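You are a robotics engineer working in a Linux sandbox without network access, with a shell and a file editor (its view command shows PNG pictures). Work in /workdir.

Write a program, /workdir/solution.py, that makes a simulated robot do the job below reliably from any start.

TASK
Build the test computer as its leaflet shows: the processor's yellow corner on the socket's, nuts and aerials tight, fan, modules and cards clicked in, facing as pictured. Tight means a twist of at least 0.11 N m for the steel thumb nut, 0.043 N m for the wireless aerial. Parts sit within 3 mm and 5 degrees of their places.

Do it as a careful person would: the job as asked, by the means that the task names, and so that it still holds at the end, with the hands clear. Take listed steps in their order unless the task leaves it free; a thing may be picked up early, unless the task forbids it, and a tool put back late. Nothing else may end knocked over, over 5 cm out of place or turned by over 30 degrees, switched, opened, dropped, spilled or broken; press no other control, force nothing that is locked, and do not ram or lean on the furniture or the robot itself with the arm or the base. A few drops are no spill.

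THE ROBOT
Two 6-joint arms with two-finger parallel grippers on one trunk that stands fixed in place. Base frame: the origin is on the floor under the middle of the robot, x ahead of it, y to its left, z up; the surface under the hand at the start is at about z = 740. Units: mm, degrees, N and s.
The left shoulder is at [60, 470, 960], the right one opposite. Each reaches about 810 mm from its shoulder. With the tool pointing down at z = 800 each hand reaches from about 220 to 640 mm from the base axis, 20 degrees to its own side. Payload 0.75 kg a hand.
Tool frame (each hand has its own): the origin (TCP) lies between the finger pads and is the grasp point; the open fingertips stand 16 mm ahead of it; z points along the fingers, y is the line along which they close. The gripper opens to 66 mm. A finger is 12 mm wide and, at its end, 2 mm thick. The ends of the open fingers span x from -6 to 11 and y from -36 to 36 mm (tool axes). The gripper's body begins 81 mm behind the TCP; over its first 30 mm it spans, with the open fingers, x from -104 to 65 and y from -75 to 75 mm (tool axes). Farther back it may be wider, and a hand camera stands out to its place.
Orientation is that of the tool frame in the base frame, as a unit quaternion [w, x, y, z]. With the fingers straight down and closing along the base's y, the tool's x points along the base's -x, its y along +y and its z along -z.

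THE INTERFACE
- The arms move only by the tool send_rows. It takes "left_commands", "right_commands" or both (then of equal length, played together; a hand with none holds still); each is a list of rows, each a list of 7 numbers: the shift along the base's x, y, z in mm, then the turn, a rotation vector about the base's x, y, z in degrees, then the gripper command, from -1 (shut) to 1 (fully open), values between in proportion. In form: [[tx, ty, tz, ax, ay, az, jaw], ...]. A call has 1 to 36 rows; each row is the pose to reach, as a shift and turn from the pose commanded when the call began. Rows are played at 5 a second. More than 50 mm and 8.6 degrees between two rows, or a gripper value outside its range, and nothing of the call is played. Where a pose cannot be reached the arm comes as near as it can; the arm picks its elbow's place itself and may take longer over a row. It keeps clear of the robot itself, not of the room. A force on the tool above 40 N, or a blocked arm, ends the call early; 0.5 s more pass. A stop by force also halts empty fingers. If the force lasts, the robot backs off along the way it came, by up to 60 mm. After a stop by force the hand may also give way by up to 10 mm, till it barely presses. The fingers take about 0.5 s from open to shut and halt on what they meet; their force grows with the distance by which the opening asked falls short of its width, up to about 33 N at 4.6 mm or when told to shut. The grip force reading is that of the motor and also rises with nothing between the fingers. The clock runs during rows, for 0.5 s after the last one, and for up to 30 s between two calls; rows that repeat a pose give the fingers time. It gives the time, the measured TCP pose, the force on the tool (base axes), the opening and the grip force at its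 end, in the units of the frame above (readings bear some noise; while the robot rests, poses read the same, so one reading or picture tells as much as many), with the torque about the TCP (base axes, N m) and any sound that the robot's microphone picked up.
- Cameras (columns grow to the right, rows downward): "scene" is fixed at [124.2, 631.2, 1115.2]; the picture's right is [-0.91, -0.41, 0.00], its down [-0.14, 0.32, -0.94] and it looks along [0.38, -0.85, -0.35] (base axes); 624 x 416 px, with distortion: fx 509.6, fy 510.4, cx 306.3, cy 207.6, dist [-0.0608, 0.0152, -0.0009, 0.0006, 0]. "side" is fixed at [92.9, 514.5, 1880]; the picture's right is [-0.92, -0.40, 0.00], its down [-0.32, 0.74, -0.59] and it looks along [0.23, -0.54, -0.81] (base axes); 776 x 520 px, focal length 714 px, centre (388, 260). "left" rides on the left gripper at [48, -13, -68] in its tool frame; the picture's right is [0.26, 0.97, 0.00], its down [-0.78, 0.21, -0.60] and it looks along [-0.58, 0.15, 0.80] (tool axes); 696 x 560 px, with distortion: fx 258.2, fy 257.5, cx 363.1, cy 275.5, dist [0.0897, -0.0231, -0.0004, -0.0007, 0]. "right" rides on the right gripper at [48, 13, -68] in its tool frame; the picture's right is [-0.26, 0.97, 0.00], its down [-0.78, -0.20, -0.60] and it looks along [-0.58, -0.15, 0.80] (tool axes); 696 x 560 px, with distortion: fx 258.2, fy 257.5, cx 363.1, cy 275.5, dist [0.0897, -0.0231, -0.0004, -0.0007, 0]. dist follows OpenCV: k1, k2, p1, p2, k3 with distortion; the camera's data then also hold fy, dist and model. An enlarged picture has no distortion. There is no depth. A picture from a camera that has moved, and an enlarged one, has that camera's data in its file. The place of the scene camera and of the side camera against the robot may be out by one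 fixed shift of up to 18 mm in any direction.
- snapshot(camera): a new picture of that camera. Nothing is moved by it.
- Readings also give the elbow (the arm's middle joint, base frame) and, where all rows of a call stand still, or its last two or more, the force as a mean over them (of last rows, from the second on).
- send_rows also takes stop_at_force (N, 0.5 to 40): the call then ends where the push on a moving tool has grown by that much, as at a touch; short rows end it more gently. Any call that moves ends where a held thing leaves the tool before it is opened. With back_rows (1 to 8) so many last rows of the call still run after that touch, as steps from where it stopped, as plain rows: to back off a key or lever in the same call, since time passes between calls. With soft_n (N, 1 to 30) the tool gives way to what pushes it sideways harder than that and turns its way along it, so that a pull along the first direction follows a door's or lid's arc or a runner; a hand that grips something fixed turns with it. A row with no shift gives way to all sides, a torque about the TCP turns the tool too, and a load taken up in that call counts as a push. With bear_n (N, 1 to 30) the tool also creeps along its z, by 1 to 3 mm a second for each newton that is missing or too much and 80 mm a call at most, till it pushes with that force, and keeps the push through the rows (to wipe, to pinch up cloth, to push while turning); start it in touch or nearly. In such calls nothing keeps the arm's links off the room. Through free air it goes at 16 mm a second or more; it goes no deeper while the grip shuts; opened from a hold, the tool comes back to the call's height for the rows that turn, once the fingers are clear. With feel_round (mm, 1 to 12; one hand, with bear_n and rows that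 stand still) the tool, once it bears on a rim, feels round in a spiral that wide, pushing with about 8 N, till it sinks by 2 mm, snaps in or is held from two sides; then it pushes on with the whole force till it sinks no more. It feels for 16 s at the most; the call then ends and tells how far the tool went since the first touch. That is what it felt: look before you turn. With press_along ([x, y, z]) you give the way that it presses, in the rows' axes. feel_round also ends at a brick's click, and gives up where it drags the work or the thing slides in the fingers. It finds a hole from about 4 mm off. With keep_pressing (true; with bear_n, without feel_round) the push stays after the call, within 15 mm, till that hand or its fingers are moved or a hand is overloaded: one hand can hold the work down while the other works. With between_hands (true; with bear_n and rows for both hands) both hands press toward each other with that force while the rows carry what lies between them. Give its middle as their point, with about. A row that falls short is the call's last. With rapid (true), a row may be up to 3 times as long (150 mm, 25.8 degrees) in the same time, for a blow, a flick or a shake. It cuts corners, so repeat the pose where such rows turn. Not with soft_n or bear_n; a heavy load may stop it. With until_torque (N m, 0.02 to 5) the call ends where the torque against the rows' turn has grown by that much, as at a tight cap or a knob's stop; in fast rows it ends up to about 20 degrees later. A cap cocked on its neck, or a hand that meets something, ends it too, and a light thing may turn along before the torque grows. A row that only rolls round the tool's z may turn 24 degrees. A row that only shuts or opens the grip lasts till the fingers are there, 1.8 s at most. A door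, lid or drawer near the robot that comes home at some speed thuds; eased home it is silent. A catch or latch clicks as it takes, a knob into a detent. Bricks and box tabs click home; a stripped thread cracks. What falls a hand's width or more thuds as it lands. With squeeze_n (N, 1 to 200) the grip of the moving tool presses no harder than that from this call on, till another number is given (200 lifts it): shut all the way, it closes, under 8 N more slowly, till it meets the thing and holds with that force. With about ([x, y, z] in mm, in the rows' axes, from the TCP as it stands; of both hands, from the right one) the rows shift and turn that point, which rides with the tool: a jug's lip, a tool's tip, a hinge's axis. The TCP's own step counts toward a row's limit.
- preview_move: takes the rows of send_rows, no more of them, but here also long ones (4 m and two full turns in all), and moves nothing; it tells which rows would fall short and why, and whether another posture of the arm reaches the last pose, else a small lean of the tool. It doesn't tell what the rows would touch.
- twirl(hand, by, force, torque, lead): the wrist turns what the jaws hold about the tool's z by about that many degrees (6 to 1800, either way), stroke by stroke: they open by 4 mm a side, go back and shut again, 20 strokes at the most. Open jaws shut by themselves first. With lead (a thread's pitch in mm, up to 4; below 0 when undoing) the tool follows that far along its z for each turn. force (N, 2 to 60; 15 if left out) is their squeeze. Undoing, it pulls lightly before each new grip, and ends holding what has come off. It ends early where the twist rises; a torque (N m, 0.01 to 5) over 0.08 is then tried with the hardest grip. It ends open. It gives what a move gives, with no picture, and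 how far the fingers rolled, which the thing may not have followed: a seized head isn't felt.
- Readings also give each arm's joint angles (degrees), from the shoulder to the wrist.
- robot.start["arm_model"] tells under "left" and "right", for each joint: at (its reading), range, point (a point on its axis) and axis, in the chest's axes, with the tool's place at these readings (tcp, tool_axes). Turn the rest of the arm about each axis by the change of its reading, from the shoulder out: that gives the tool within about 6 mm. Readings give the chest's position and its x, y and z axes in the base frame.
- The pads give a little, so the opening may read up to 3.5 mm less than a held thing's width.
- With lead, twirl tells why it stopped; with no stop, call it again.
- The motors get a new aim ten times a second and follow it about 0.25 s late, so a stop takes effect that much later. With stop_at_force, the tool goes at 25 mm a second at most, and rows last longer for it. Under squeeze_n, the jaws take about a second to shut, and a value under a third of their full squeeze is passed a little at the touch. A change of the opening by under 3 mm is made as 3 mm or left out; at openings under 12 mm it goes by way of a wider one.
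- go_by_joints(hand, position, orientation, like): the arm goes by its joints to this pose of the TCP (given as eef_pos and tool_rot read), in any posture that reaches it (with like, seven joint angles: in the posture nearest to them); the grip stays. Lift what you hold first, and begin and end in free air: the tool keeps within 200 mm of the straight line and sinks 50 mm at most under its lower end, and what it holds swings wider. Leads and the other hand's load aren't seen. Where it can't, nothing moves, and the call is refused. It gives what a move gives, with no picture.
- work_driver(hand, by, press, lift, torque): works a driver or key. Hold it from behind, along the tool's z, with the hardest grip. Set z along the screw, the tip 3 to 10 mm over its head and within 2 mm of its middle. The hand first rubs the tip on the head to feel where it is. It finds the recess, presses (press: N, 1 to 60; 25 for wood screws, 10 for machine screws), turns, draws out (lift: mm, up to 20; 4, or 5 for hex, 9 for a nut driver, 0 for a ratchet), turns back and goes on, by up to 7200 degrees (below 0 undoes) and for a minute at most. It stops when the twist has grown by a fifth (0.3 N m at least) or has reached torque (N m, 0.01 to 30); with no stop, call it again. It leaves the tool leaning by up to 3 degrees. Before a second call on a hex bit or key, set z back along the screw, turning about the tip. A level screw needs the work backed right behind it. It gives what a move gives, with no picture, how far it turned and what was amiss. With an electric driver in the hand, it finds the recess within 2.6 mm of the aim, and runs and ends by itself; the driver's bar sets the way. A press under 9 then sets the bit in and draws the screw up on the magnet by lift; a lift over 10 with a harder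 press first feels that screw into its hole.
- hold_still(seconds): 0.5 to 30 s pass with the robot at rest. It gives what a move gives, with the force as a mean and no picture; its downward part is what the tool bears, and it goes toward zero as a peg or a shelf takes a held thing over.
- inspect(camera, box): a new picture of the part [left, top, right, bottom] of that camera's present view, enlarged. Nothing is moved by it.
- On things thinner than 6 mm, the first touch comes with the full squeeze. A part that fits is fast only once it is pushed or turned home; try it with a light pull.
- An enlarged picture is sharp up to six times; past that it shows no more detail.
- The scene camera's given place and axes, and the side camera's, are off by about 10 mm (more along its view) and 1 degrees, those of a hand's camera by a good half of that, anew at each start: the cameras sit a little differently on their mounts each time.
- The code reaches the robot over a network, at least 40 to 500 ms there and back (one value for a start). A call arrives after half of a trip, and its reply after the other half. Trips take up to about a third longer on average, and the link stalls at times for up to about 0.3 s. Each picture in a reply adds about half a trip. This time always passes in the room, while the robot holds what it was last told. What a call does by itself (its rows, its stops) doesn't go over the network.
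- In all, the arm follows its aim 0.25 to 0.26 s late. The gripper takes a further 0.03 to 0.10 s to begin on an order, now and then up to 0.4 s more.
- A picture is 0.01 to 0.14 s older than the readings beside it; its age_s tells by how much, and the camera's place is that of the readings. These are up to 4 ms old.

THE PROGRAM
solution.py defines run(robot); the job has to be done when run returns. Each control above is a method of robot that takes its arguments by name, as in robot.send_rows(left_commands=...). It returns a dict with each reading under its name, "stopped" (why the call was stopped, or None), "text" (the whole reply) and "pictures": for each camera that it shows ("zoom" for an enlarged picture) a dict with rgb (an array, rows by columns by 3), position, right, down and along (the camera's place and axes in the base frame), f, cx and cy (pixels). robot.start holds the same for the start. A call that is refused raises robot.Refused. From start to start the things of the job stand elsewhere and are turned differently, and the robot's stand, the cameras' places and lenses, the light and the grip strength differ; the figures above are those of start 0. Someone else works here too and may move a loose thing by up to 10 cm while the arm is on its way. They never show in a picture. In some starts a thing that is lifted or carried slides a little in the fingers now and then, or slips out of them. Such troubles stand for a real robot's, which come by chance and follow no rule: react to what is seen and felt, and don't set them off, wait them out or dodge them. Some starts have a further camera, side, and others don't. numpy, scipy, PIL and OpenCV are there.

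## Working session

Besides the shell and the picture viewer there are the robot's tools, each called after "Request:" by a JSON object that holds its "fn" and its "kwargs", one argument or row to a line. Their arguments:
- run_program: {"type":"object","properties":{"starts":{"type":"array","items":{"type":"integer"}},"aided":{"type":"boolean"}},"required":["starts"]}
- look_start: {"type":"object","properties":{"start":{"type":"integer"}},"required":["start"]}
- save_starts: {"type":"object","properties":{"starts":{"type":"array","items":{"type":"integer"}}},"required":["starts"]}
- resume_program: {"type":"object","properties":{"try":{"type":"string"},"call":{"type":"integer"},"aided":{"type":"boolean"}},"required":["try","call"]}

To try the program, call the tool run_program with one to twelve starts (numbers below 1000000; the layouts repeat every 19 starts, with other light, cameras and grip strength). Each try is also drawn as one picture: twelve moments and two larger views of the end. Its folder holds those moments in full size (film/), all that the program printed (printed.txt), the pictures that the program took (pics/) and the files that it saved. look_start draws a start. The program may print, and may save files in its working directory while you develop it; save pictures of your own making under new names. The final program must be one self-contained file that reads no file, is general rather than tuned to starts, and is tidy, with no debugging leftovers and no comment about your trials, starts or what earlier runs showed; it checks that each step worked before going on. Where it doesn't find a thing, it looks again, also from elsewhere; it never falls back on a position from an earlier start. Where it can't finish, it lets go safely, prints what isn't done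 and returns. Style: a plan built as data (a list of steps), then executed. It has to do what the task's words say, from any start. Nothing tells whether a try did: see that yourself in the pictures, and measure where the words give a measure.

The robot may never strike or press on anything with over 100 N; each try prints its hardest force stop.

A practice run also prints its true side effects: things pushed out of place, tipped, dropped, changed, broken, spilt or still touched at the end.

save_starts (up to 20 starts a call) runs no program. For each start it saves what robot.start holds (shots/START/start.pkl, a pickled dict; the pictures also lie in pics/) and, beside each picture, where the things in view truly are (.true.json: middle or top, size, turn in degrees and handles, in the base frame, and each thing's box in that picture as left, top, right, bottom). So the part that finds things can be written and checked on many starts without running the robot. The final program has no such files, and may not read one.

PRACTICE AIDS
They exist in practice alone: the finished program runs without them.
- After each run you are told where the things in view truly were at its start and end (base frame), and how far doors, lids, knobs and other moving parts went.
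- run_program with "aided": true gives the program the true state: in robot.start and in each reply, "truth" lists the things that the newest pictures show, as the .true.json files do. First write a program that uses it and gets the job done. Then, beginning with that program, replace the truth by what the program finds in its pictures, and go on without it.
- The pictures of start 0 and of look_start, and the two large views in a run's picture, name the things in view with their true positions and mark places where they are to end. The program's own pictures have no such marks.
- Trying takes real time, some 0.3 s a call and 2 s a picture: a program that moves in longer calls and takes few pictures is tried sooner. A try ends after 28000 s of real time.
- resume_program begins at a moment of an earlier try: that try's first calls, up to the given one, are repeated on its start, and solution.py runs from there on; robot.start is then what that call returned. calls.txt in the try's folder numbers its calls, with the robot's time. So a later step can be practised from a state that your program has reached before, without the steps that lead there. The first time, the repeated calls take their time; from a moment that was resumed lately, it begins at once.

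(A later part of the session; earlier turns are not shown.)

View /tmp/a.png

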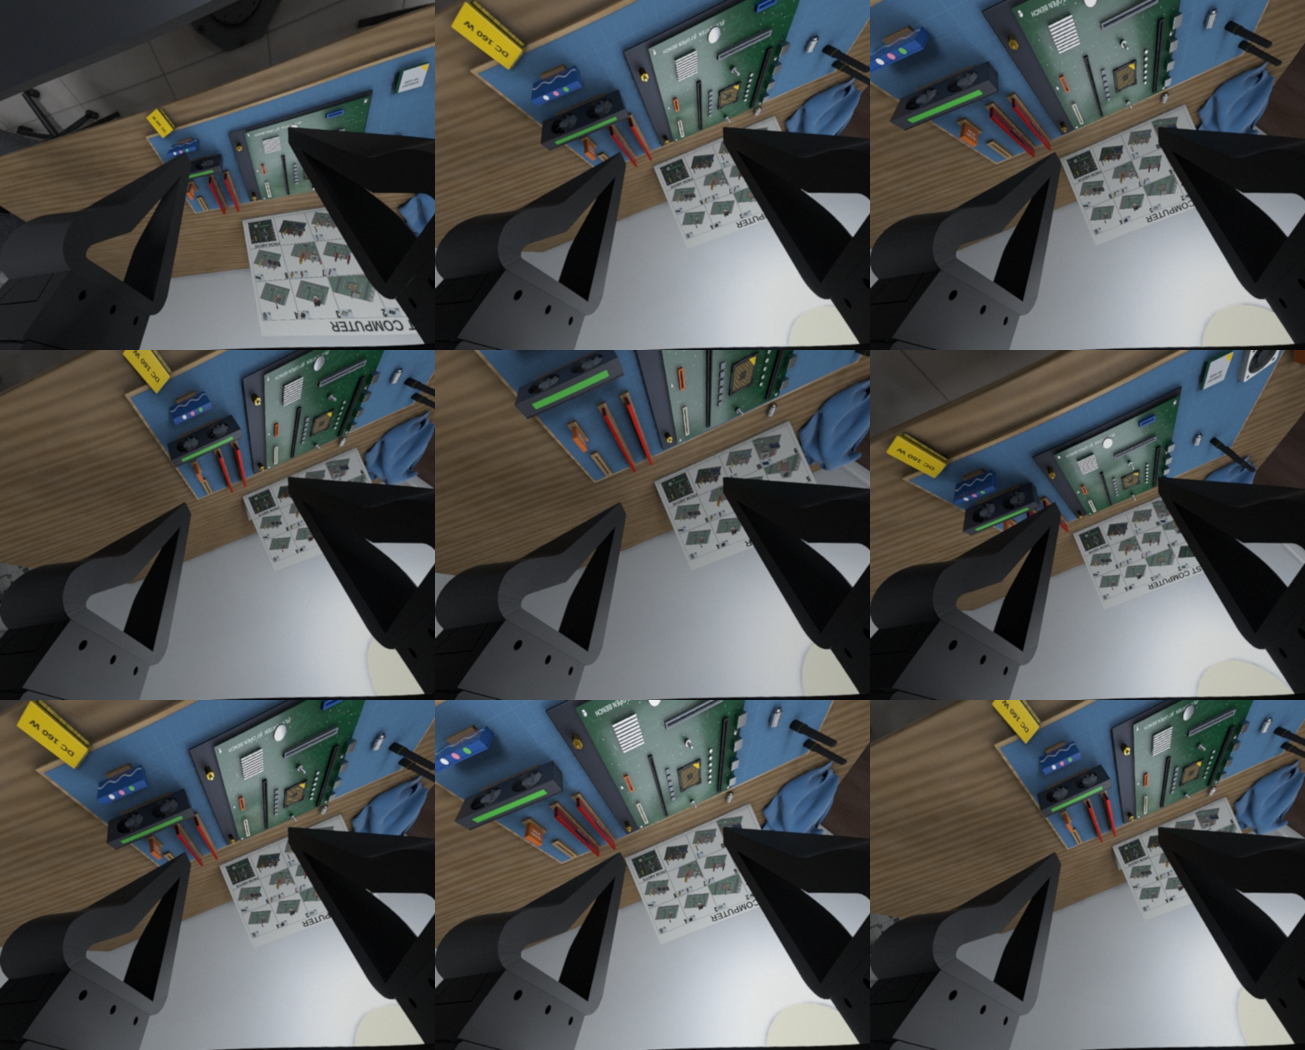

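```bash
cd /workdir; cat src/l_survey.py; cat src/h_sight.py
```

```text
from k_cell import *


# ---------------------------------------------------------------- the first look round

SPOTS = [(150, 40), (130, 210), (130, 370), (0, 300), (-130, 370), (-130, 220), (-160, 50)]
UNSEEN = Thing("unseen things", Shape([box(0, 0, 600, 1000, 0, 115)], spacing=100), np.eye(4), veil=1)


def leaflet_shape():
    """The room behind the tray in which the leaflet leans."""
    layers = [box(290 + 0.35 * low, 0, 240 - 0.7 * low, 480, low, low + 27) for low in range(0, 270, 27)]
    return Shape(layers, spacing=60)


def viewpoints(cell, arm, target, distance, steepness=(0, 15, 30, 45), rolls=(-60, -30, 0, 30, 60), room=15):
    """Tool poses, within reach and clear of everything, from which a point shows ahead of the fingers."""
    directions = [rz(heading) @ ry(-tilt) @ DOWN for tilt in steepness
                  for heading in (range(0, 360, 30) if tilt else [0])]
    ahead = pose(-(arm.eye[:3, 3] + distance * unit([-0.12, 0, 1])))
    frames = np.array([pose(target, facing(direction, roll + 30 * arm.sign)) @ ahead
                       for direction in directions for roll in rolls])
    frames = frames[arm.margin(frames) > 2]
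    if len(frames):
        frames = frames[cell.room(carry_balls(frames, cell.load_balls(arm))).min(1) > room]
    return frames


def effort(arm, frames):
    """About how far an arm has to go to each pose."""
    return norm((arm.true_joints(frames) - arm.read) * [10, 10, 8, 4, 4, 3], axis=-1)


def find_mainboard(cell, arm):
    """Finds the mainboard for one arm, and its camera's place on the gripper."""
    pictures = [cell.robot.start["pictures"][arm.side]]
    for x, y, height in ((330, 110, 270), (390, 40, 300), (300, 220, 330), (420, 160, 330), (270, 30, 260)):
        on_table = arm.base @ pose((x, -y * arm.sign, TABLE + height), facing(rz(25 * arm.sign) @ ry(-28) @ DOWN))
        if arm.margin(on_table) < 0:
            continue
        cell.travel(arm, on_table)
        pictures.append(cell.robot.snapshot(camera=arm.side)["pictures"][arm.side])
        arm.eye, support = eye_in_tool(pictures[-3:], arm.mount, arm.gap)
        view = cell.view_of(arm, pictures[-1])
        patch_found = green_patch(view, PCB)
        if support < 0.4 or patch_found is None:
            continue
        middle, angle = patch_found
        for quarter in (0, 90, -90, 180):
            board = pose((*middle, 0), rz(angle + quarter)) @ pose((0, -15, 0))
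            guess = cell.view_of(arm, pictures[-1])
            guess.camera = inverse(board) @ view.camera
            found = board_by_specks([guess], 30, 3, 250)
            if found[1] >= 14:
                arm.rough_base = inverse(board) @ arm.rough_base
                arm.learn(guess.read, found[0], found[2])
                return
    raise Setback(f"the {arm.side} hand does not see the mainboard")


def calibrate(cell, arm):
    """Looks at the mainboard from several sides, to learn the arm's errors."""
    views, seen, weights = [], [arm.read], [3, 2, 1.5, 1, 1, 0.7]
    for index, (x, y) in enumerate(((-40, 40), (30, 0), (-40, -30), (0, 70), (-50, 10), (20, 50), (-20, -20)) * 2):
        if len(arm.sightings) >= 7:
            break
        frames = viewpoints(cell, arm, (x, 15 - y * arm.sign, PCB), (230, 270)[index % 2], (0, 20, 38), room=25)
        if not len(frames):
            continue
        novelty = cdist(arm.true_joints(frames) * weights, np.array(seen) * weights).min(1)
        cell.travel(arm, frames[np.argmax(np.minimum(novelty, 45 + 12 * len(seen)) - 0.05 * effort(arm, frames))])
        seen.append(arm.read)
        views.append(cell.look(arm, doubt=(14, 2) if len(arm.sightings) < 3 else (5, 0.7)))
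    if len(arm.sightings) < 4:
        raise Setback(f"the {arm.side} hand sees too little of the mainboard")
    arm.eye = refine_eye([view.picture for view in views], arm.eye, arm.gap)
    return views


def refine_eye(pictures, eye, gap):
    """The pose of a hand's camera in its tool frame, fitted to the fingers in some more pictures."""
    views = [View(picture, eye) for picture in pictures]
    return inverse(fit(Fingers(gap), np.eye(4), views, (0.3, 0.15), (np.eye(4), trust(2, 0.5)))[0]) @ eye


def survey(cell, arm, spots):
    """Pictures of some spots of the table."""
    views = []
    for x, y in spots:
        for distance in (290, 340, 400):
            frames = viewpoints(cell, arm, (x, y, MAT), distance, (0, 12, 24, 36), room=25)
            if len(frames):
                cell.travel(arm, frames[np.argmin(effort(arm, frames) + 900 * frames[:, 2, 2])])
                views.append(cell.look(arm))
                break
    return views


def look_round(cell):
    """Finds the mainboard with both hands and takes pictures of all the table around it."""
    for arm in cell.arms:
        cell.go(arm, arm.rest)
        arm.rough_base, arm.errors, arm.sightings = pose((0, 0, -TABLE)), np.zeros(21), []
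    cell.things, views = [], []
    for arm in cell.arms:
        find_mainboard(cell, arm)
        other = cell.other(arm)
        if not other.sightings:
            other.rough_base = arm.base
        cell.things = [UNSEEN, Thing("leaflet", leaflet_shape(), np.eye(4)), Thing("deck", DECK, arm.base)]
        views += calibrate(cell, arm)
        views += survey(cell, arm, [(x, -y * arm.sign) for x, y in SPOTS])
        cell.go(arm, arm.rest)
    for view in views:
        view.arm.local = np.eye(4)
        if view.doubt > 0.3:
            view.camera = view.arm.tool_at(view.read) @ view.arm.eye
    for arm in cell.arms:
        arm.mat = mat_colour([view for view in views if view.arm is arm])
    for view in views:
        view.mat = view.arm.mat
    return views
from g_hand import *


# ---------------------------------------------------------------- finding the fingers and the mainboard

def eye_in_tool(pictures, nominal, gap):
    """The pose of a hand's camera in its tool frame, from where its pictures show the fingers."""
    views, fingers = [View(picture, nominal) for picture in pictures], Fingers(gap)
    steps = np.arange(-16.5, 17, 1.5)
    shifts = np.stack(np.meshgrid(steps, steps, steps), -1).reshape(-1, 3)
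    points, along = fingers.points[::2], fingers.along[::2]
    strokes = np.mean([view.strokes(4) for view in views], 0)
    pixels = views[0].project(points + shifts[:, None])
    scores = stroke_scores(strokes, pixels, views[0].project(points + along) - views[0].project(points))
    seen = ((pixels > 0) & (pixels < views[0].size)).all(-1)
    fits = [fit(fingers, pose(shifts[index]), views, (1.2, 0.7, 0.4, 0.2, 0.15), (np.eye(4), trust(7, 0.5)))
            for index in np.argsort(-(scores * seen).sum(1) / (seen.sum(1) + 10))[:3]]
    frame, support = max(fits, key=lambda found: found[1])
    return inverse(frame) @ nominal, support


def green_patch(view, level):
    """Middle and turn of the largest green patch at about a level, or None."""
    corner = view.camera[:2, 3] - 500
    x, y = np.meshgrid(corner[0] + np.arange(0, 1000, 4), corner[1] + np.arange(0, 1000, 4))
    pixels = view.project(np.stack([x, y, np.full_like(x, level)], -1))
    red, green, blue = sample(view.smooth, pixels).transpose(2, 0, 1)
    mask = (green > 1.08 * red + 3) & (green > 1.04 * blue + 2) & view.shows(pixels)
    mask = cv2.morphologyEx(mask.astype(np.uint8), cv2.MORPH_CLOSE, np.ones((7, 7)))
    outlines = cv2.findContours(cv2.morphologyEx(mask, cv2.MORPH_OPEN, np.ones((5, 5))), cv2.RETR_EXTERNAL,
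                                cv2.CHAIN_APPROX_SIMPLE)[0]
    largest = max(outlines, key=cv2.contourArea, default=None)
    if largest is None or cv2.contourArea(largest) < 500:
        return None
    (u, v), _, angle = cv2.minAreaRect(largest)
    return corner + [4 * u, 4 * v], (angle + 45) % 90 - 45


def specks_in_sight(cameras):
    """How many specks lie near enough, and ahead of the fingers, for one or many poses of a hand's camera."""
    rays = SPECKS - cameras[..., None, :3, 3]
    x, y, z = np.moveaxis(rays @ cameras[..., :3, :3], -1, 0)
    ahead = (np.abs(x) < 1.1 * z) & (np.abs(y + 0.35 * z) < 0.65 * z)
    return (ahead & ((rays ** 2).sum(-1) < -520 * rays[..., 2])).sum(-1)


def specks_in(view, margin):
    """Where a view shows small bright marks on the level of the circuit board."""
    density = 2.5
    x, y = np.meshgrid(np.arange(-118 - margin, 118 + margin, 1 / density),
                       np.arange(-112 - margin, 142 + margin, 1 / density))
    plane = np.stack([x, y, np.full_like(x, PCB)], -1)
    pixels = view.project(plane).astype(np.float32)
    red = cv2.remap(view.smooth[..., 0], pixels, None, cv2.INTER_LINEAR)
    bump = cv2.GaussianBlur(red, (0, 0), 1.3) - cv2.GaussianBlur(red, (0, 0), 3.2)
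    rows, columns = np.nonzero(((bump == cv2.dilate(bump, np.ones((9, 9)))) & (bump > 3.5))[8:-8, 8:-8])
    ray = plane[rows + 8, columns + 8] - view.camera[:3, 3]
    sharp = (ray ** 2).sum(1) < 2.2 * view.focal[0] * np.abs(ray[:, 2])
    sharp &= view.shows(pixels[rows + 8, columns + 8], 5)
    rows, columns = rows[sharp], columns[sharp]
    window = np.lib.stride_tricks.sliding_window_view(red, (17, 17))[rows, columns]
    down, right = np.mgrid[-8:9, -8:9]
    radius = np.hypot(down, right)
    border = window[:, (radius > 6.5) & (radius < 8.3)]
    ground = np.median(border, 1)
    height = window[:, 8, 8] - ground
    alone = (np.percentile(np.abs(border - ground[:, None]), 88, axis=1) < 0.27 * height) & (height > 10)
    mass = np.maximum(window - (ground + 0.35 * height)[:, None, None], 0)[alone] * (radius < 6)
    shift = np.stack([(mass * right).sum((1, 2)), (mass * down).sum((1, 2)), np.zeros(len(mass))], 1)
    return plane[rows + 8, columns + 8][alone] + shift / mass.sum((1, 2))[:, None] / density


def settle_on_specks(view, pixels, frame, belief, gates):
    """Fits the board's frame to the specks that lie within each gate in turn."""
    for gate in gates:
        expected, slopes = view.slopes(frame, SPECKS)
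        scale = view.focal[0] / norm(carry(frame, SPECKS) - view.camera[:3, 3], axis=1)
        gap, nearest = cKDTree(pixels).query(expected)
        pairs = np.nonzero(gap < np.maximum(gate * scale, 0.9))[0]
        miss = pixels[nearest[pairs]] - expected[pairs]
        weight = np.repeat(1 / (np.maximum(0.2, 0.2 * gate * scale[pairs]) ** 2 + 0.5 * (miss ** 2).sum(1)), 2)
        slopes = slopes[pairs].reshape(-1, 6)
        information = belief + slopes.T @ (slopes * weight[:, None])
        pull = belief @ offset(frame, np.eye(4)) + slopes.T @ (weight * miss.ravel())
        frame = nudged(frame, np.linalg.solve(information, pull))
    return frame, len(pairs), information


def board_by_specks(views, shift, angle, tries):
    """Where the board seems to lie in some views from one place, the first the widest, if that is out by about so much.

    Gives its pose, how many specks agree with that, and its information matrix.
    """
    view, pixels = views[0], np.zeros((0, 2))
    for other in views[::-1]:
        more = view.project(specks_in(other, min(2.5 * shift + 3, 120)))
        pixels = np.vstack([pixels, more[cdist(more, pixels).min(1, initial=9) > 2]])
    eye, random, best = view.camera[:3, 3], np.random.default_rng(0), (None, 0, None)
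    belief = np.linalg.inv(scatter_about(eye, shift, angle) + np.diag([9, 9, 0, 0, 0, 0.5]))
    rays = view.rays(pixels)
    for attempt in range(tries):
        wobble = random.normal(size=4) * min(1, attempt / 15)
        swing = turn(wobble[:3] * angle)
        tipped = rays @ swing.T
        lifted = eye + [0, 0, wobble[3] * min(shift, 12)]
        spots = (lifted + tipped * ((PCB - lifted[2]) / np.minimum(tipped[:, 2:], -0.05)))[:, :2]
        votes = (SPECKS[:, None, :2] - spots).reshape(-1, 2)
        votes = votes[norm(votes, axis=1) < 3 * shift + 4 * angle + 2]
        if len(votes) < 6:
            continue
        slide = votes[cKDTree(votes).query_ball_point(votes, 1.8, return_length=True).argmax()]
        camera = pose(lifted + np.r_[slide, 0], swing @ view.camera[:3, :3])
        result = settle_on_specks(view, pixels, view.camera @ inverse(camera), belief, (2.5, 2.5, 2, 1.5, 1, 0.6, 0.4))
        best = max(best, result, key=lambda found: found[1])
        if best[1] >= max(9, min(0.6 * len(pixels), 22)):
            break
    return best
```

```bash
cd /workdir; cat ck.py; cat src/k_cell.py; ls runs/054_start67/pics | head -80; cat runs/054_start67/printed.txt
```

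```text
"offline: from ck import *; cell=load('021_start9/ck_0146')"
import subprocess,os,sys,glob,re,types
_code='\n'.join(re.sub(r'^from [a-z]_\w+ import \*\n+','',open(f).read(),flags=re.M) for f in sorted(glob.glob('/workdir/src/[a-z]_*.py')))
open('/tmp/all.py','w').write(_code);exec(compile(_code,'/tmp/all.py','exec'))
exec(open('/workdir/hooks.py').read().split("def wrap(")[0])
def load(name):
    n,cell=Un(open(glob.glob('/workdir/runs/'+name+'*')[0],'rb')).load();cell.grips=all_grips();[(a.__dict__.setdefault('hold_failed',False),a.__dict__.setdefault('askew',False)) for a in cell.arms];[(t.__dict__.setdefault("turned",0.),t.__dict__.setdefault("firmness",0)) for t in cell.things];cell.__dict__.update(slides=0,setbacks=0,random=np.random.default_rng(0));return cell
def nearest(cell,balls,skip=()):
    out=[]
    for t in cell.things:
        if t.frame is not None and t not in skip:
            d=depth_in(t.shape.solids,carry(inverse(t.frame),balls[:,:3]))-balls[:,3];out.append((round(d.min(),1),t.name,balls[d.argmin()].round()))
    return sorted(out,key=lambda o:o[0])[:3]
def unpack(d,cell):
    if d is None: return None
    v=View(d['picture'],d['camera']);v.free=np.unpackbits(d['free'])[:v.free.size].reshape(v.free.shape).astype(np.float32);v.doubt=d['doubt'];v.mat=d['mat'];v.picture=d['picture']
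    v.arm=[a for a in cell.arms if a.side==d['side']][0];v.close=unpack(d['close'],cell);return v
def views_of(f,cell):
    d=pickle.load(open(glob.glob('/workdir/runs/'+f+'*.pkl')[0],'rb'));return [unpack(v,cell) for v in d['views']],d
KIND={k.name:k for k in KINDS}
def show(rows,size=(440,352)):
    Image.fromarray(np.vstack([np.hstack([overlay(v,[(sh,X)],size) for v in vs]) for vs,sh,X in rows])).save('/tmp/a.png')
tilt=lambda X: round(float(np.degrees(np.arccos(np.clip(X[2,2],-1,1)))),1)
from j_arm import *


# ---------------------------------------------------------------- moving among the things

class Setback(Exception):
    """A step did not go as planned; the message says how."""


class Stopped(Setback):
    """The robot has ended a move early."""


class NoWay(Setback):
    """An arm cannot get to a pose through free air."""


class NoRoom(Setback):
    """No hand can get at a part."""


# What may end an attempt: a setback, or a computation that has nothing to work on.
TROUBLES = (Setback, ValueError, ArithmeticError, LookupError, cv2.error)


class Thing:
    """Something on the table, with its pose where that is known."""

    def __init__(self, name, shape, frame=None, kind=None, veil=0.0, fitted=False):
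        self.name, self.shape, self.frame, self.kind, self.veil = name, shape, frame, kind, veil
        self.holder, self.fitted = None, fitted     # a thing that is fitted moves with the mainboard
        self.turned, self.firmness = 0.0, 0         # how far it is down its thread, and how often that has held

    @property
    def middle(self):
        return carry(self.frame, self.shape.middle)


def ball_gap(balls, others):
    """The least distance from each set of balls to some other balls."""
    flat = balls.reshape(-1, 4)
    gaps = [(cdist(flat[first:first + 8000, :3], others[:, :3]) - others[:, 3]).min(1)
            for first in range(0, len(flat), 8000)]
    return (np.concatenate(gaps).reshape(balls.shape[:-1]) - balls[..., 3]).min(-1)


class Cell:
    """The robot and what it knows of the table."""

    def __init__(self, robot):
        self.robot = robot
        self.arms = [Arm(side, robot.start) for side in ("left", "right")]
        self.things, self.grips, self.heard, self.slides = [], {}, "", 0
        self.random, self.setbacks = np.random.default_rng(0), 0
        for arm in self.arms:
            self.anchor(arm)

    def other(self, arm):
        return self.arms[1 - self.arms.index(arm)]

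    def whims(self, count):
        """Random worths that grow with a step's setbacks, so that a choice that has failed is not made for ever."""
        return self.setbacks * self.random.random(count)

    def call(self, control, **arguments):
        """Uses one of the robot's controls, and takes note of the readings and sounds in its reply."""
        try:
            reply = getattr(self.robot, control)(**arguments)
        except self.robot.Refused as refusal:
            raise Setback(f"the robot has refused: {refusal}") from refusal
        for arm in self.arms:
            arm.note(reply)
            if arm.held and arm.held.holder is arm:
                arm.held.frame = arm.tool @ arm.in_hand
        self.heard += reply["text"]
        return reply

    def anchor(self, arm):
        """Commands the pose that holds an arm where it stands, as all later rows count from the commanded pose."""
        arm.start_afresh()
        x, y, z, w = Rotation.from_matrix(arm.command[:3, :3]).as_quat()
        with contextlib.suppress(Setback):
            self.call("go_by_joints", hand=arm.side, position=arm.command[:3, 3].tolist(), orientation=[w, x, y, z],
                      like=np.insert(arm.read, 2, 0).tolist())

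    def room(self, balls, skip=()):
        """How far each ball is from the table and from the things that lie on it, up to 30 mm."""
        flat = balls.reshape(-1, 4)
        room = np.minimum(flat[:, 2] - flat[:, 3], 30)
        for thing in self.things:
            if thing.frame is None or thing in skip or any(arm.held is thing for arm in self.arms):
                continue
            shape = thing.shape
            top = carry(thing.frame, shape.corners)[:, 2].max()
            near = np.nonzero(flat[:, 2] - flat[:, 3] - top < room)[0]
            local = carry(inverse(thing.frame), flat[near, :3])
            close = norm(local - np.clip(local, shape.low, shape.high), axis=1) - flat[near, 3] < room[near]
            near = near[close]
            room[near] = np.minimum(room[near], depth_in(shape.solids, local[close]) - flat[near, 3])
        return room.reshape(balls.shape[:-1])

    def load_balls(self, arm, gap=None):
        """Balls that fill a gripper and what it holds, in its tool frame."""
        balls = hand_balls(arm.sign, arm.gap if gap is None else gap)
        return np.vstack([balls, carry_balls(arm.in_hand, arm.held.shape.balls)]) if arm.held else balls

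    def arm_balls(self, arm, with_load=True):
        balls = self.load_balls(arm) if with_load else hand_balls(arm.sign, arm.gap)
        return np.vstack([carry_balls(arm.tool, balls), arm.link_balls(arm.read)])

    def send(self, arm, reads, gaps=None, loads=None, relax=False, **options):
        """Plays joint readings to be reached, one a row, with the jaws' openings and the joint torques to push with.

        With relax, the command ends in the middle of the joints' friction, where they do not creep.
        """
        poses = []
        for index, read in enumerate(reads):
            arm.lean = np.clip(arm.lean + (read - arm.aim) / 0.08, -1, 1)
            arm.trim = arm.trim * np.exp(-np.abs(read - arm.aim).max() / 25)
            arm.aim = read
            aim = read + arm.lag(read, arm.lean) + arm.trim + (0 if loads is None else loads[index] / STIFFNESS)
            poses.append(chain(arm.sign, aim)[0])
        if relax:
            arm.lean = arm.lean * 0.0
            poses.append(chain(arm.sign, arm.aim + arm.lag(arm.aim, arm.lean) + arm.trim)[0])
        gaps = [arm.jaw] * len(poses) if gaps is None else gaps
        rows, last = [], arm.command
        for frame, gap in zip(poses, gaps):
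            distance, angle = apart(last, frame)
            rows += [(step, gap) for step in between(last, frame, int(max(distance / 48, angle / 8.3)) + 1)]
            last = frame
        while rows:
            too_far = (index for index, (frame, _) in enumerate(rows[:36]) if apart(arm.command, frame)[1] > 160)
            count = next(too_far, 36)
            batch, rows = rows[:count], rows[count:]
            commands = [[*offset(arm.command, frame), float(np.clip(gap / 33 - 1, -1, 1))] for frame, gap in batch]
            reply = self.call("send_rows", **{arm.side + "_commands": commands}, **options)
            arm.command, arm.jaw = batch[-1]
            if reply["stopped"] or "out of reach" in reply["text"]:
                self.anchor(arm)
                raise Stopped(f"the {arm.side} arm was {reply['stopped'] or 'kept from its aim'}")
        return reply

    def line(self, arm, frame, pace=12, **options):
        """Moves the tool straight to a pose, by so many millimetres a row."""
        start = arm.tool_at(arm.aim)
        distance, angle = apart(start, frame)
        reads = [arm.read_for(step) for step in between(start, frame, int(max(distance, 4 * angle) / pace) + 1)]
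        if not np.isfinite(reads).all():
            raise Setback(f"the {arm.side} arm does not reach")
        return self.send(arm, reads + reads[-1:] * 2, **options)

    def trim(self, arm, share=0.6):
        """Corrects the commands to come by a share of how far the tool now is from its aim."""
        change = share * arm.correction(offset(arm.tool, arm.tool_at(arm.aim)))
        arm.lean = np.where(np.abs(change) > 0.15, np.sign(change), arm.lean)
        arm.trim = np.clip(arm.trim + change, -1.5, 1.5)

    def close_in(self, arm, frame, direction, stops=(9, 4), relax=False):
        """Comes to a pose along a direction, stopping short of it to make up for the arm's sag and friction."""
        direction = np.asarray(direction)
        if (frame[:3, 3] - arm.tool[:3, 3]) @ direction < stops[0] + 3:
            self.line(arm, shifted(frame, -(stops[0] + 6) * direction), 7)
        for short in stops:
            self.line(arm, shifted(frame, -short * direction), 7)
            self.trim(arm)
        return self.line(arm, frame, 5, relax=relax)

    def land(self, arm, frame, direction, stops, points, tolerance, relax=True):
        """Closes in on a pose till some points of the tool miss their places by little, sideways and along the way.

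        Gives whether they came near; if not, something is in the way.
        """
        blocked = 0
        for attempt in range(5):
            self.close_in(arm, frame, direction, stops if attempt == 0 else stops[-2:], relax)
            miss = carry(arm.tool, points) - carry(frame, points)
            along = miss @ direction
            miss = np.array([norm(miss - np.outer(along, direction), axis=1).max(), abs(along.mean())])
            blocked += miss.max() > 3
            if (miss < np.multiply(tolerance, 1 + 0.25 * attempt)).all() or blocked > 1:
                break
        return miss.max() < 3

    def leeway(self, arm, start, end, to_other):
        """How much room, up to 16 mm, a way leaves that is straight in the joints; less will do near its ends.

        With to_other, it may end close to the other hand.
        """
        count = int(np.abs((end - start) * [1, 1, 0.8, 0.4, 0.4, 0.3]).max() / 1.5) + 2
        reads = np.linspace(start, end, count)
        base, bend = arm.base, arm.bend((start + end) / 2)
        balls = carry_balls(np.array([base @ chain(arm.sign, read + bend)[0] for read in reads]), self.load_balls(arm))
        gone, left = (norm(balls[..., :3] - balls[index, :, :3], axis=-1) for index in (0, -1))
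        room = self.room(balls)
        tight = room < np.minimum(room[0] + 0.25 * gone, np.maximum(room[-1], 0) + 0.25 * left) - 1.5
        leeway = room[tight].min(initial=16)
        others = self.arm_balls(self.other(arm))
        others = others[others[:, 3] > 4]
        links = ball_gap(np.array([arm.link_balls(read) for read in reads[::3]]), others)
        if leeway < 4 or links.min() < min(12, links[0] - 3):
            return 0
        large = balls[0, :, 3] > 4
        room = ball_gap(balls[:, large, None], others)
        near_end = np.maximum(room[-1], 3) + 0.3 * left[:, large] if to_other else np.inf
        return leeway * (room > np.minimum(np.minimum(room[0] + 0.3 * gone[:, large], near_end) - 1.5, 24)).all()

    def raised(self, arm, read, height):
        """The posture that lifts the tool by a height, drawn toward the shoulder as far as its reach needs."""
        tool = arm.tool_at(read)
        inward = unit((arm.shoulder - tool[:3, 3]) * [1, 1, 0])
        for draw in (0, 20, 50, 100):
            frame = shifted(tool, draw * inward + [0, 0, height])
            if arm.margin(frame) > -4:
                return arm.read_for(frame)
        return read - np.array([0, 0.12, 0, 0, 0, 0]) * height

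    def route(self, arm, goal, to_other=False):
        """Postures by which an arm gets to a posture without touching anything, and the room they leave; or None."""
        if not np.isfinite(goal).all():
            return None
        known, heights = {}, sorted(itertools.product((0, 40, 90, 160), repeat=2), key=sum)

        def leeway(start, end):
            key = start.tobytes() + end.tobytes()
            if key not in known:
                known[key] = self.leeway(arm, start, end, to_other and end is goal)
            return known[key]
        ups, downs = ({height: [self.raised(arm, read, height)] * (height > 0) for height in (0, 40, 90, 160)}
                      for read in (arm.aim, goal))
        hubs = [[], [self.raised(arm, (arm.aim + goal) / 2, 200)]] + [[arm.rest]] * (not arm.held)
        for need, hub, (up, down) in itertools.product((16, 8, 4), hubs, heights):
            way = [arm.aim, *ups[up], *hub, *downs[down], goal]
            if all(leeway(start, end) >= need for start, end in zip(way, way[1:])):
                return way, [leeway(start, end) for start, end in zip(way, way[1:])]
        return None

    def go(self, arm, goal):
        """Takes an arm to a posture through free air, moving the other arm aside if need be."""
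        other = self.other(arm)
        way = self.route(arm, goal, other.held is not None)
        if way is None and not other.held:
            self.make_way(arm)
            way = self.route(arm, goal)
        if way is None and self.edge_away(arm):
            way = self.route(arm, goal, other.held is not None)
        self.follow(arm, way)

    def edge_away(self, arm):
        """Takes a hemmed-in hand a little way off, upward if it holds something; gives whether it has moved."""
        tool, others = arm.tool_at(arm.aim), self.arm_balls(self.other(arm))
        ways = np.vstack([unit(grid(*[(-1, 0, 1)] * 3)), -tool[:3, 2]])
        paths = np.array([[shifted(tool, length * way) for length in (0, 4, 8, 14, 22, 30, 40)] for way in ways])
        balls = carry_balls(paths, self.load_balls(arm))
        room = np.minimum(self.room(balls).min(-1), ball_gap(balls, others))
        good = (arm.margin(paths).min(1) > min(arm.margin(tool), 0) - 1) & (room.min(1) > room[0, 0] - 1.5)
        gain = np.where(good & ((ways[:, 2] > 0.5) | (not arm.held)), (room - room[0, 0]).sum(1), 0)
        if arm.held and room[0, 0] < 2:
            reads = list(np.linspace(arm.aim, self.raised(arm, arm.aim, 40), 9)[1:])
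        elif gain.max() > 10:
            reads = [arm.read_for(frame) for frame in between(tool, paths[gain.argmax(), -1], 8)]
        else:
            return False
        self.send(arm, reads, relax=True)
        return True

    def follow(self, arm, way):
        """Goes along a route, the slower the less room it leaves."""
        if way is None:
            raise NoWay(f"no free way for the {arm.side} arm")
        (postures, leeways), reads, arm.local = way, [], np.eye(4)
        for start, end, leeway in zip(postures, postures[1:], leeways):
            sweep = np.abs((end - start) * [10, 10, 8, 5, 5, 4.5]).max()
            count = int(sweep / (leeway * (1.6 if arm.held else 2.25))) + 2
            share = np.arange(1, count + 1) / count
            reads += list(start + np.outer(share - 0.09 * np.sin(2 * np.pi * share), end - start))
        self.send(arm, reads + reads[-1:] * 2, relax=True)
        if np.abs(arm.read - arm.aim).max() > 1.2:
            miss = apart(arm.tool, arm.tool_at(arm.aim))[0]
            self.anchor(arm)
            if miss > 25:
                raise Stopped(f"the {arm.side} arm has not got to its aim")
            self.send(arm, reads[-1:] * 3, relax=True)

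    def make_way(self, arm):
        """Sends the other arm to its rest, if it holds nothing and can get there."""
        other = self.other(arm)
        if not other.held and np.abs(other.read - other.rest).max() > 5:
            way = self.route(other, other.rest) or (self.edge_away(other) and self.route(other, other.rest))
            if way:
                self.follow(other, way)

    def travel(self, arm, frame):
        self.go(arm, arm.read_for(frame))

    def press(self, arm, frames, point, forces):
        """Goes through some poses while it pushes down, at a point of the world, with a force for each."""
        reads = [arm.read_for(frame) for frame in frames]
        if not np.isfinite(reads).all():
            raise Setback(f"the {arm.side} arm does not reach")
        _, points, axes = chain(arm.sign, reads[-1])
        load = torques(points, axes, carry(inverse(arm.base), point), -arm.base[2, :3])
        return self.send(arm, reads, loads=np.outer(np.broadcast_to(forces, len(reads)), load))

    def feel_in(self, arm, force):
        """Lets the robot feel for the hole under a held part and push it in with a force; takes the push off again."""
        self.call("send_rows", **{arm.side + "_commands": [[0.0] * 6 + [-1.0]] * 2}, bear_n=force, feel_round=3,
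                  press_along=(-arm.base[2, :3]).tolist())
        self.anchor(arm)
        self.anchor(self.other(arm))

    def jaws(self, arm, gap, **options):
        """Opens or shuts a gripper where it stands."""
        commands = [[0.0] * 6 + [float(np.clip(gap / 33 - 1, -1, 1))]] * 2
        arm.jaw = gap
        reply = self.call("send_rows", **{arm.side + "_commands": commands}, **options)
        if reply["stopped"]:
            self.anchor(arm)
        return reply

    # ------------------------------------------------------------ looking

    def view_of(self, arm, picture, points=None):
        """A hand camera's picture, placed in the world; the other arm is masked where it is ahead of some points."""
        camera = pose(picture["position"], square(np.stack([picture[axis] for axis in ("right", "down", "along")], 1)))
        read = unchain(arm.sign, camera @ inverse(arm.mount))
        view = View(picture, arm.tool_at(read) @ arm.eye)
        view.arm, view.read, view.picture, view.mat = arm, read, picture, arm.mat
        mask_fingers(view, arm.tool_at(read), arm.gap)
        other, depth = self.other(arm), np.inf if points is None else norm(points - view.camera[:3, 3], axis=1).max()
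        balls = np.vstack([carry_balls(other.tool, BODY_BALLS), other.link_balls(other.read)])
        for *middle, radius in carry_balls(inverse(view.camera), balls):
            if middle[2] > 0.5 * norm(middle) and norm(middle) - radius < depth:
                cv2.circle(view.free, view.pixels(np.array(middle)).astype(int).tolist(),
                           int(view.focal[0] * radius / middle[2]), 0, -1)
        mask_fingers(view, other.tool, other.gap, 1.5, depth)
        return view

    def look(self, arm, points=None, doubt=(1.5, 0.25)):
        """Takes a picture, and an enlarged one of some points; where the mainboard shows, it tells the arm's errors."""
        arm.local = np.eye(4)
        view = self.view_of(arm, self.robot.snapshot(camera=arm.side)["pictures"][arm.side], points)
        view.close = None if points is None else self.zoom(view, points)
        target = SPECKS.mean(0) if points is None else points.mean(0)
        views, least = [view] + [view.close] * bool(view.close), 7 if doubt[0] < 2 else 14
        apparent, count, information = board_by_specks(views, *doubt, int(20 + 60 * doubt[1]))
        specks = SPECKS[view.shows(view.project(SPECKS))]
        if count < 12 and points is not None and (norm(specks - target, axis=1) < 150).sum() > 15:
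            views += filter(None, [self.zoom(view, specks[np.argsort(norm(specks - target, axis=1))[:40]])])
            apparent, count, information = board_by_specks(views, *doubt, 40)
        if count < least and specks_in_sight(view.camera) > 40:
            (apparent, count, information), least = board_by_specks(views, doubt[0] + 6, doubt[1] + 0.7, 80), 13
        view.doubt = 0.7
        if count >= least:
            there = about(-target)[:3]
            view.doubt = min(np.sqrt(0.01 + np.trace(there @ np.linalg.solve(information, there.T)) / 3), 0.7)
            view.camera, change = inverse(apparent) @ view.camera, self.follow_board(apparent)
            if count >= 14:
                arm.learn(view.read, change @ apparent, information)
            arm.local = view.camera @ inverse(arm.tool_at(view.read) @ arm.eye)
        if view.close:
            view.close.camera, view.close.doubt = view.camera, view.doubt
        return view

    def looks(self, arms, points):
        """Pictures of some points by some hands, taken anew if they show that the mainboard has slid."""
        slides = self.slides
        views = [self.look(arm, points) for arm in arms if arm]
        return views if slides == self.slides else [self.look(arm, points) for arm in arms if arm]

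    def follow_board(self, apparent):
        """Where the mainboard has slid, moves the world's frame with it; gives that change of frame."""
        slide = offset(np.eye(4), apparent) * [1, 1, 0, 0, 0, 1]
        if norm(slide * [1, 1, 0, 0, 0, 2]) < 2 or not any(thing.fitted for thing in self.things):
            return np.eye(4)
        change, self.slides = inverse(nudged(np.eye(4), slide)), self.slides + 1
        for thing in self.things:
            if thing.frame is not None and not thing.fitted:
                thing.frame = change @ thing.frame
        for arm in self.arms:
            arm.rebase(change)
        return change

    def zoom(self, view, points, margin=8):
        """An enlarged picture of some points of a view that was just taken; None where that would show no more."""
        pixels = view.project(points)
        low, high = np.maximum(pixels.min(0) - margin, 0), np.minimum(pixels.max(0) + margin, view.size - 1)
        share = max(((high - low) / view.size).max(), 1 / 6)
        if (high <= low).any() or share > 0.6:
            return None
        half = share * (view.size - 1) / 2
        middle = np.clip((low + high) / 2, half, view.size - 1 - half)
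        corners = np.r_[middle - half, middle + half].round().astype(int).tolist()
        picture = self.robot.inspect(camera=view.arm.side, box=corners)["pictures"]["zoom"]
        scale = 0.5 if share < 0.3 else 0.75
        return self.view_of(view.arm, dict(
            picture, rgb=cv2.resize(picture["rgb"], None, fx=scale, fy=scale, interpolation=cv2.INTER_AREA),
            f=picture["f"] * scale, fy=picture.get("fy", picture["f"]) * scale,
            cx=(picture["cx"] + 0.5) * scale - 0.5, cy=(picture["cy"] + 0.5) * scale - 0.5), points)
000_left.json
000_left.png
000_right.json
000_right.png
000_scene.json
000_scene.png
000_side.json
000_side.png
008_left.json
008_left.png
010_left.json
010_left.png
013_left.json
013_left.png
016_left.json
016_left.png
018_left.json
018_left.png
021_left.json
021_left.png
024_left.json
024_left.png
026_left.json
026_left.png
029_left.json
029_left.png
031_left.json
031_left.png
033_left.json
033_left.png
036_left.json
036_left.png
038_left.json
038_left.png
040_left.json
040_left.png
044_right.json
044_right.png
047_right.json
047_right.png
050_right.json
050_right.png
052_right.json
052_right.png
055_right.json
055_right.png
060_left.json
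060_left.png
063_left.json
063_left.png
065_left.json
065_left.png
068_left.json
068_left.png
070_left.json
070_left.png
073_left.json
073_left.png
075_left.json
075_left.png
078_left.json
078_left.png
080_left.json
080_left.png
082_left.json
082_left.png
084_left.json
084_left.png
087_left.json
087_left.png
089_left.json
089_left.png
092_left.json
092_left.png
096_right.json
096_right.png
098_right.json
098_right.png
101_right.json
101_right.png
Not done, as the right hand does not see the mainboard: processor into its socket, heat sink onto the studs, near thumb nut tight, far thumb nut tight, fan clicked onto the heat sink, left memory stick clicked in, right memory stick clicked in, orange module clicked in, yellow module clicked in, graphics card clicked in, sound card clicked in, far aerial tight, near aerial tight
```

```bash
cd /workdir; cat src/j_arm.py; cat runs/054_start67/pics/044_right.json; cat runs/054_start67/calls.txt | sed -n 40,58p
```

```text
from i_search import *


# ---------------------------------------------------------------- the arms

OFFSET, HAND = 59.55, 199.74        # the upper arm's crank, and the way from the wrist to the tool
LIMITS = np.array([(-120, 120), (-70, 68.5), (23, 158), (-165, 165), (14, 121), (-165, 165)], float)
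STIFFNESS = np.radians([60, 290, 220, 10, 37, 10])     # N m per degree

# How large an arm's errors may be: its base's pose, its joints' zeros, their give under load, and the tool's pose.
CALIBRATION_SPREAD = np.r_[[60] * 3, 1, 1, 20, [2] * 6, [0.2] * 3, [0.7] * 3, [0.15] * 3]


def chain(sign, joints):
    """The tool's pose in the robot's base frame, with a point on each joint's axis and those axes."""
    rotation, place = np.eye(3), np.array([60, -470 * sign, 960.0])
    points, axes = [], []
    for index, link in enumerate(((0, 0, 0), (OFFSET, 0, 300), (0, 0, 300), (0, 0, 0), (0, 0, 0), (0, 0, HAND))):
        axis = np.array((0, 1.0, 0) if index in (1, 2, 4) else (0, 0, sign))
        points.append(place)
        axes.append(rotation @ axis)
        rotation = rotation @ turn(axis * joints[index])
        place = place + rotation @ link
    return pose(place, rotation), np.array(points), np.array(axes)


def unchain(sign, frames):
    """Joint angles for one or many tool poses in the robot's base frame; not a number where out of reach."""
    wrist = frames[..., :3, 3] - HAND * frames[..., :3, 2] - [60, -470 * sign, 960]
    upper, span = np.hypot(OFFSET, 300), norm(wrist, axis=-1)
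    span = np.where((span < upper + 300) & (span > 10), span, np.nan)
    swing, bend = np.arctan2(wrist[..., 1], wrist[..., 0]), np.arctan2(OFFSET, 300)
    shoulder = np.arccos(wrist[..., 2] / span) - np.arccos((upper ** 2 + span ** 2 - 9e4) / (2 * upper * span)) - bend
    elbow = np.pi - np.arccos((upper ** 2 + 9e4 - span ** 2) / (600 * upper)) + bend
    cos, sin, pitch = np.cos(swing)[..., None], np.sin(swing)[..., None], (shoulder + elbow)[..., None]
    ahead, y = cos * frames[..., 0, :3] + sin * frames[..., 1, :3], cos * frames[..., 1, :3] - sin * frames[..., 0, :3]
    x = np.cos(pitch) * ahead - np.sin(pitch) * frames[..., 2, :3]
    z = np.sin(pitch) * ahead + np.cos(pitch) * frames[..., 2, :3]
    return np.degrees(np.stack([sign * swing, shoulder, elbow, sign * np.arctan2(y[..., 2], x[..., 2]),
                                np.arccos(np.clip(z[..., 2], -1, 1)), sign * np.arctan2(z[..., 1], -z[..., 0])], -1))


def torques(points, axes, place, force):
    """The joint torques (N m) that a force at a place makes."""
    return (np.cross(place - points, force) * axes).sum(1) / 1000


def weight_torques(sign, joints):
    """The torques that the arm's own weight makes."""
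    tool, points, axes = chain(sign, joints)
    links = ((7.85, (points[1] + points[2]) / 2, 2), (8.83, (points[2] + points[3]) / 2, 3),
             (8.83, points[3] + 100 * tool[:3, 2], 6))
    return sum(torques(points, axes, place, (0, 0, -weight)) * (np.arange(6) < count) for weight, place, count in links)


class Arm:
    """One arm: what it reads, what it was told, and how its readings relate to the world."""

    def __init__(self, side, reply):
        self.side, self.sign = side, 1 if side == "right" else -1
        s = self.sign
        self.mount = pose((48, 13 * s, -68), square(np.array(
            [(-0.2578 * s, 0.9662, 0), (-0.7749, -0.2066 * s, -0.5974), (-0.5772, -0.1542 * s, 0.8019)]).T))
        self.mount = nudged(self.mount, np.array([-0.4, -0.42 * s, 0.15, -0.01 * s, 0.045, -0.1 * s]))
        self.eye, self.mat = self.mount, None
        self.rough_base, self.errors, self.sightings = pose((0, 0, -TABLE)), np.zeros(21), []
        self.local = np.eye(4)      # what the last picture showed to be amiss just here
        self.held, self.in_hand, self.grip, self.width, self.jaw = None, None, None, 0.0, OPEN
        self.hold_failed = self.askew = False
        self.rest = np.array([5, -32, 118, 0, 85, 5.0])
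        self.note(reply)
        self.start_afresh()

    def start_afresh(self):
        """Takes the pose that is read for the one that was asked."""
        self.aim, self.lean, self.trim = self.read, np.zeros(6), np.zeros(6)
        self.command = chain(self.sign, self.read + self.lag(self.read, self.lean))[0]

    def note(self, reply):
        w, x, y, z = reply[self.side + "_tool_rot"]
        frame = pose(reply[self.side + "_eef_pos"], Rotation.from_quat([x, y, z, w]).as_matrix())
        self.read = unchain(self.sign, frame)
        self.gap = reply[self.side + "_finger_gap"]

    @property
    def base(self):
        return self.local @ nudged(self.rough_base, self.errors[:6])

    @property
    def shoulder(self):
        return carry(self.base, [60, -470 * self.sign, 960])

    def bend(self, read):
        """By how much the joints truly differ from their readings."""
        load = weight_torques(self.sign, read)
        return self.errors[6:12] + np.insert(self.errors[12:15], [0, 2, 3], 0) * load

    def tool_at(self, read):
        return self.base @ chain(self.sign, read + self.bend(read))[0] @ nudged(np.eye(4), self.errors[15:])

    @property
    def tool(self):
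        return self.tool_at(self.read)

    def true_joints(self, frames):
        return unchain(self.sign, inverse(self.base) @ frames @ inverse(nudged(np.eye(4), self.errors[15:])))

    def margin(self, frames):
        """How many degrees the joints stay within their limits at one or many poses."""
        joints, errors = self.true_joints(frames), self.errors[6:12]
        low, high = LIMITS[:, 0] + np.maximum(errors, 0), LIMITS[:, 1] + np.minimum(errors, 0)
        return np.nan_to_num(np.minimum(joints - low, high - joints).min(-1), nan=-99)

    def read_for(self, frame):
        joints = self.true_joints(frame)
        return joints - self.bend(joints - self.errors[6:12]) if np.isfinite(joints).all() else joints

    def lag(self, read, lean):
        """How far the command has to lead each joint, against its sag and its friction on the side it leans to."""
        load = weight_torques(self.sign, read)
        friction = np.array([0.13, 0.1 * abs(load[1]), 0.3, 0.04, 0.08, 0.04])
        return load * [0, -0.142, -0.105, -0.5, -0.37, 0] + lean * friction

    def correction(self, miss):
        """The change of the joints that makes up for a small miss, sparing those that have much friction."""
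        tool, points, axes = chain(self.sign, self.read)
        slopes = np.c_[np.radians(np.cross(axes, tool[:3, 3] - points)), axes].T
        back = self.base[:3, :3].T
        weight = slopes.T @ trust(0.2, 0.4)
        return np.linalg.solve(weight @ slopes + np.diag(np.array([0.2, 0.4, 0.2, 1, 1, 1]) ** -2.0),
                               weight @ np.r_[back @ miss[:3], back @ miss[3:]])

    def learn(self, read, apparent, information):
        """Fits the arm's errors to all sightings of the mainboard, given where it has just seemed to lie."""
        tool = inverse(apparent) @ self.tool_at(read)
        scatter = np.linalg.inv(information) + scatter_about(tool[:3, 3], 0.35, 0.06)
        self.sightings.append((read, tool, np.linalg.inv(scatter)))
        for _ in range(3 if len(self.sightings) < 4 else 1):
            belief = np.diag(CALIBRATION_SPREAD ** -2.0)
            pull = -belief @ self.errors
            for joints, seen, weight in self.sightings[:12] + self.sightings[12:][-30:]:
                slopes, miss = self._slopes(joints), offset(np.eye(4), self.tool_at(joints) @ inverse(seen))
                weight = weight / (1 + (len(self.sightings) > 3) * miss @ weight @ miss / 60)
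                belief += slopes.T @ weight @ slopes
                pull -= slopes.T @ weight @ miss
            self.errors = self.errors + np.linalg.solve(belief, pull)

    def rebase(self, change):
        """Carries what is known of the arm over into a new frame of the world."""
        self.rough_base = nudged(change @ nudged(self.rough_base, self.errors[:6]), -self.errors[:6])
        self.sightings = [(read, change @ tool, weight) for read, tool, weight in self.sightings]

    def _slopes(self, read):
        """How the tool moves, as a shift and turn about the world's origin, with each of the errors."""
        base, load = self.base, weight_torques(self.sign, read)
        tool, points, axes = chain(self.sign, read + self.bend(read))
        tool, axes = base @ tool, axes @ base[:3, :3].T

        def turning(places, directions):
            return np.c_[np.radians(np.cross(places, directions)), directions]
        joints = turning(carry(base, points), axes)
        return np.vstack([np.eye(3, 6), turning(base[:3, 3], np.eye(3)), joints, (joints * load[:, None])[[1, 2, 4]],
                          np.c_[tool[:3, :3].T, np.zeros((3, 3))], turning(tool[:3, 3], tool[:3, :3].T)]).T

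    def link_balls(self, read):
        """Balls along the upper arm and the forearm."""
        points = carry(self.base, chain(self.sign, read + self.errors[6:12])[1])
        return np.c_[np.vstack([np.linspace(points[1], points[2], 6), np.linspace(points[2], points[3], 7)[1:]]),
                     np.full(12, 45)]
{"position": [256.7, -108.2, 1050.4], "right": [0.1876, 0.9368, 0.2954], "down": [0.4587, -0.3494, 0.817], "along": [0.8686, -0.0177, -0.4952], "f": 258.2, "cx": 363.1, "cy": 275.5, "fy": 257.5, "dist": [0.0897, -0.0231, -0.0004, -0.0007, 0], "model": "radial", "age_s": 0.034}40 89.5 s send_rows
41 89.7 s snapshot
42 93.4 s send_rows
43 93.5 s snapshot
44 98.1 s send_rows
45 103.3 s send_rows
46 107.9 s send_rows
47 108.0 s snapshot
48 111.9 s send_rows
49 112.0 s snapshot
50 117.0 s send_rows
51 117.1 s snapshot
52 123.0 s send_rows
53 123.2 s snapshot
54 126.3 s send_rows
55 126.4 s snapshot
56 130.2 s send_rows
57 130.3 s snapshot
58 135.3 s send_rows
```

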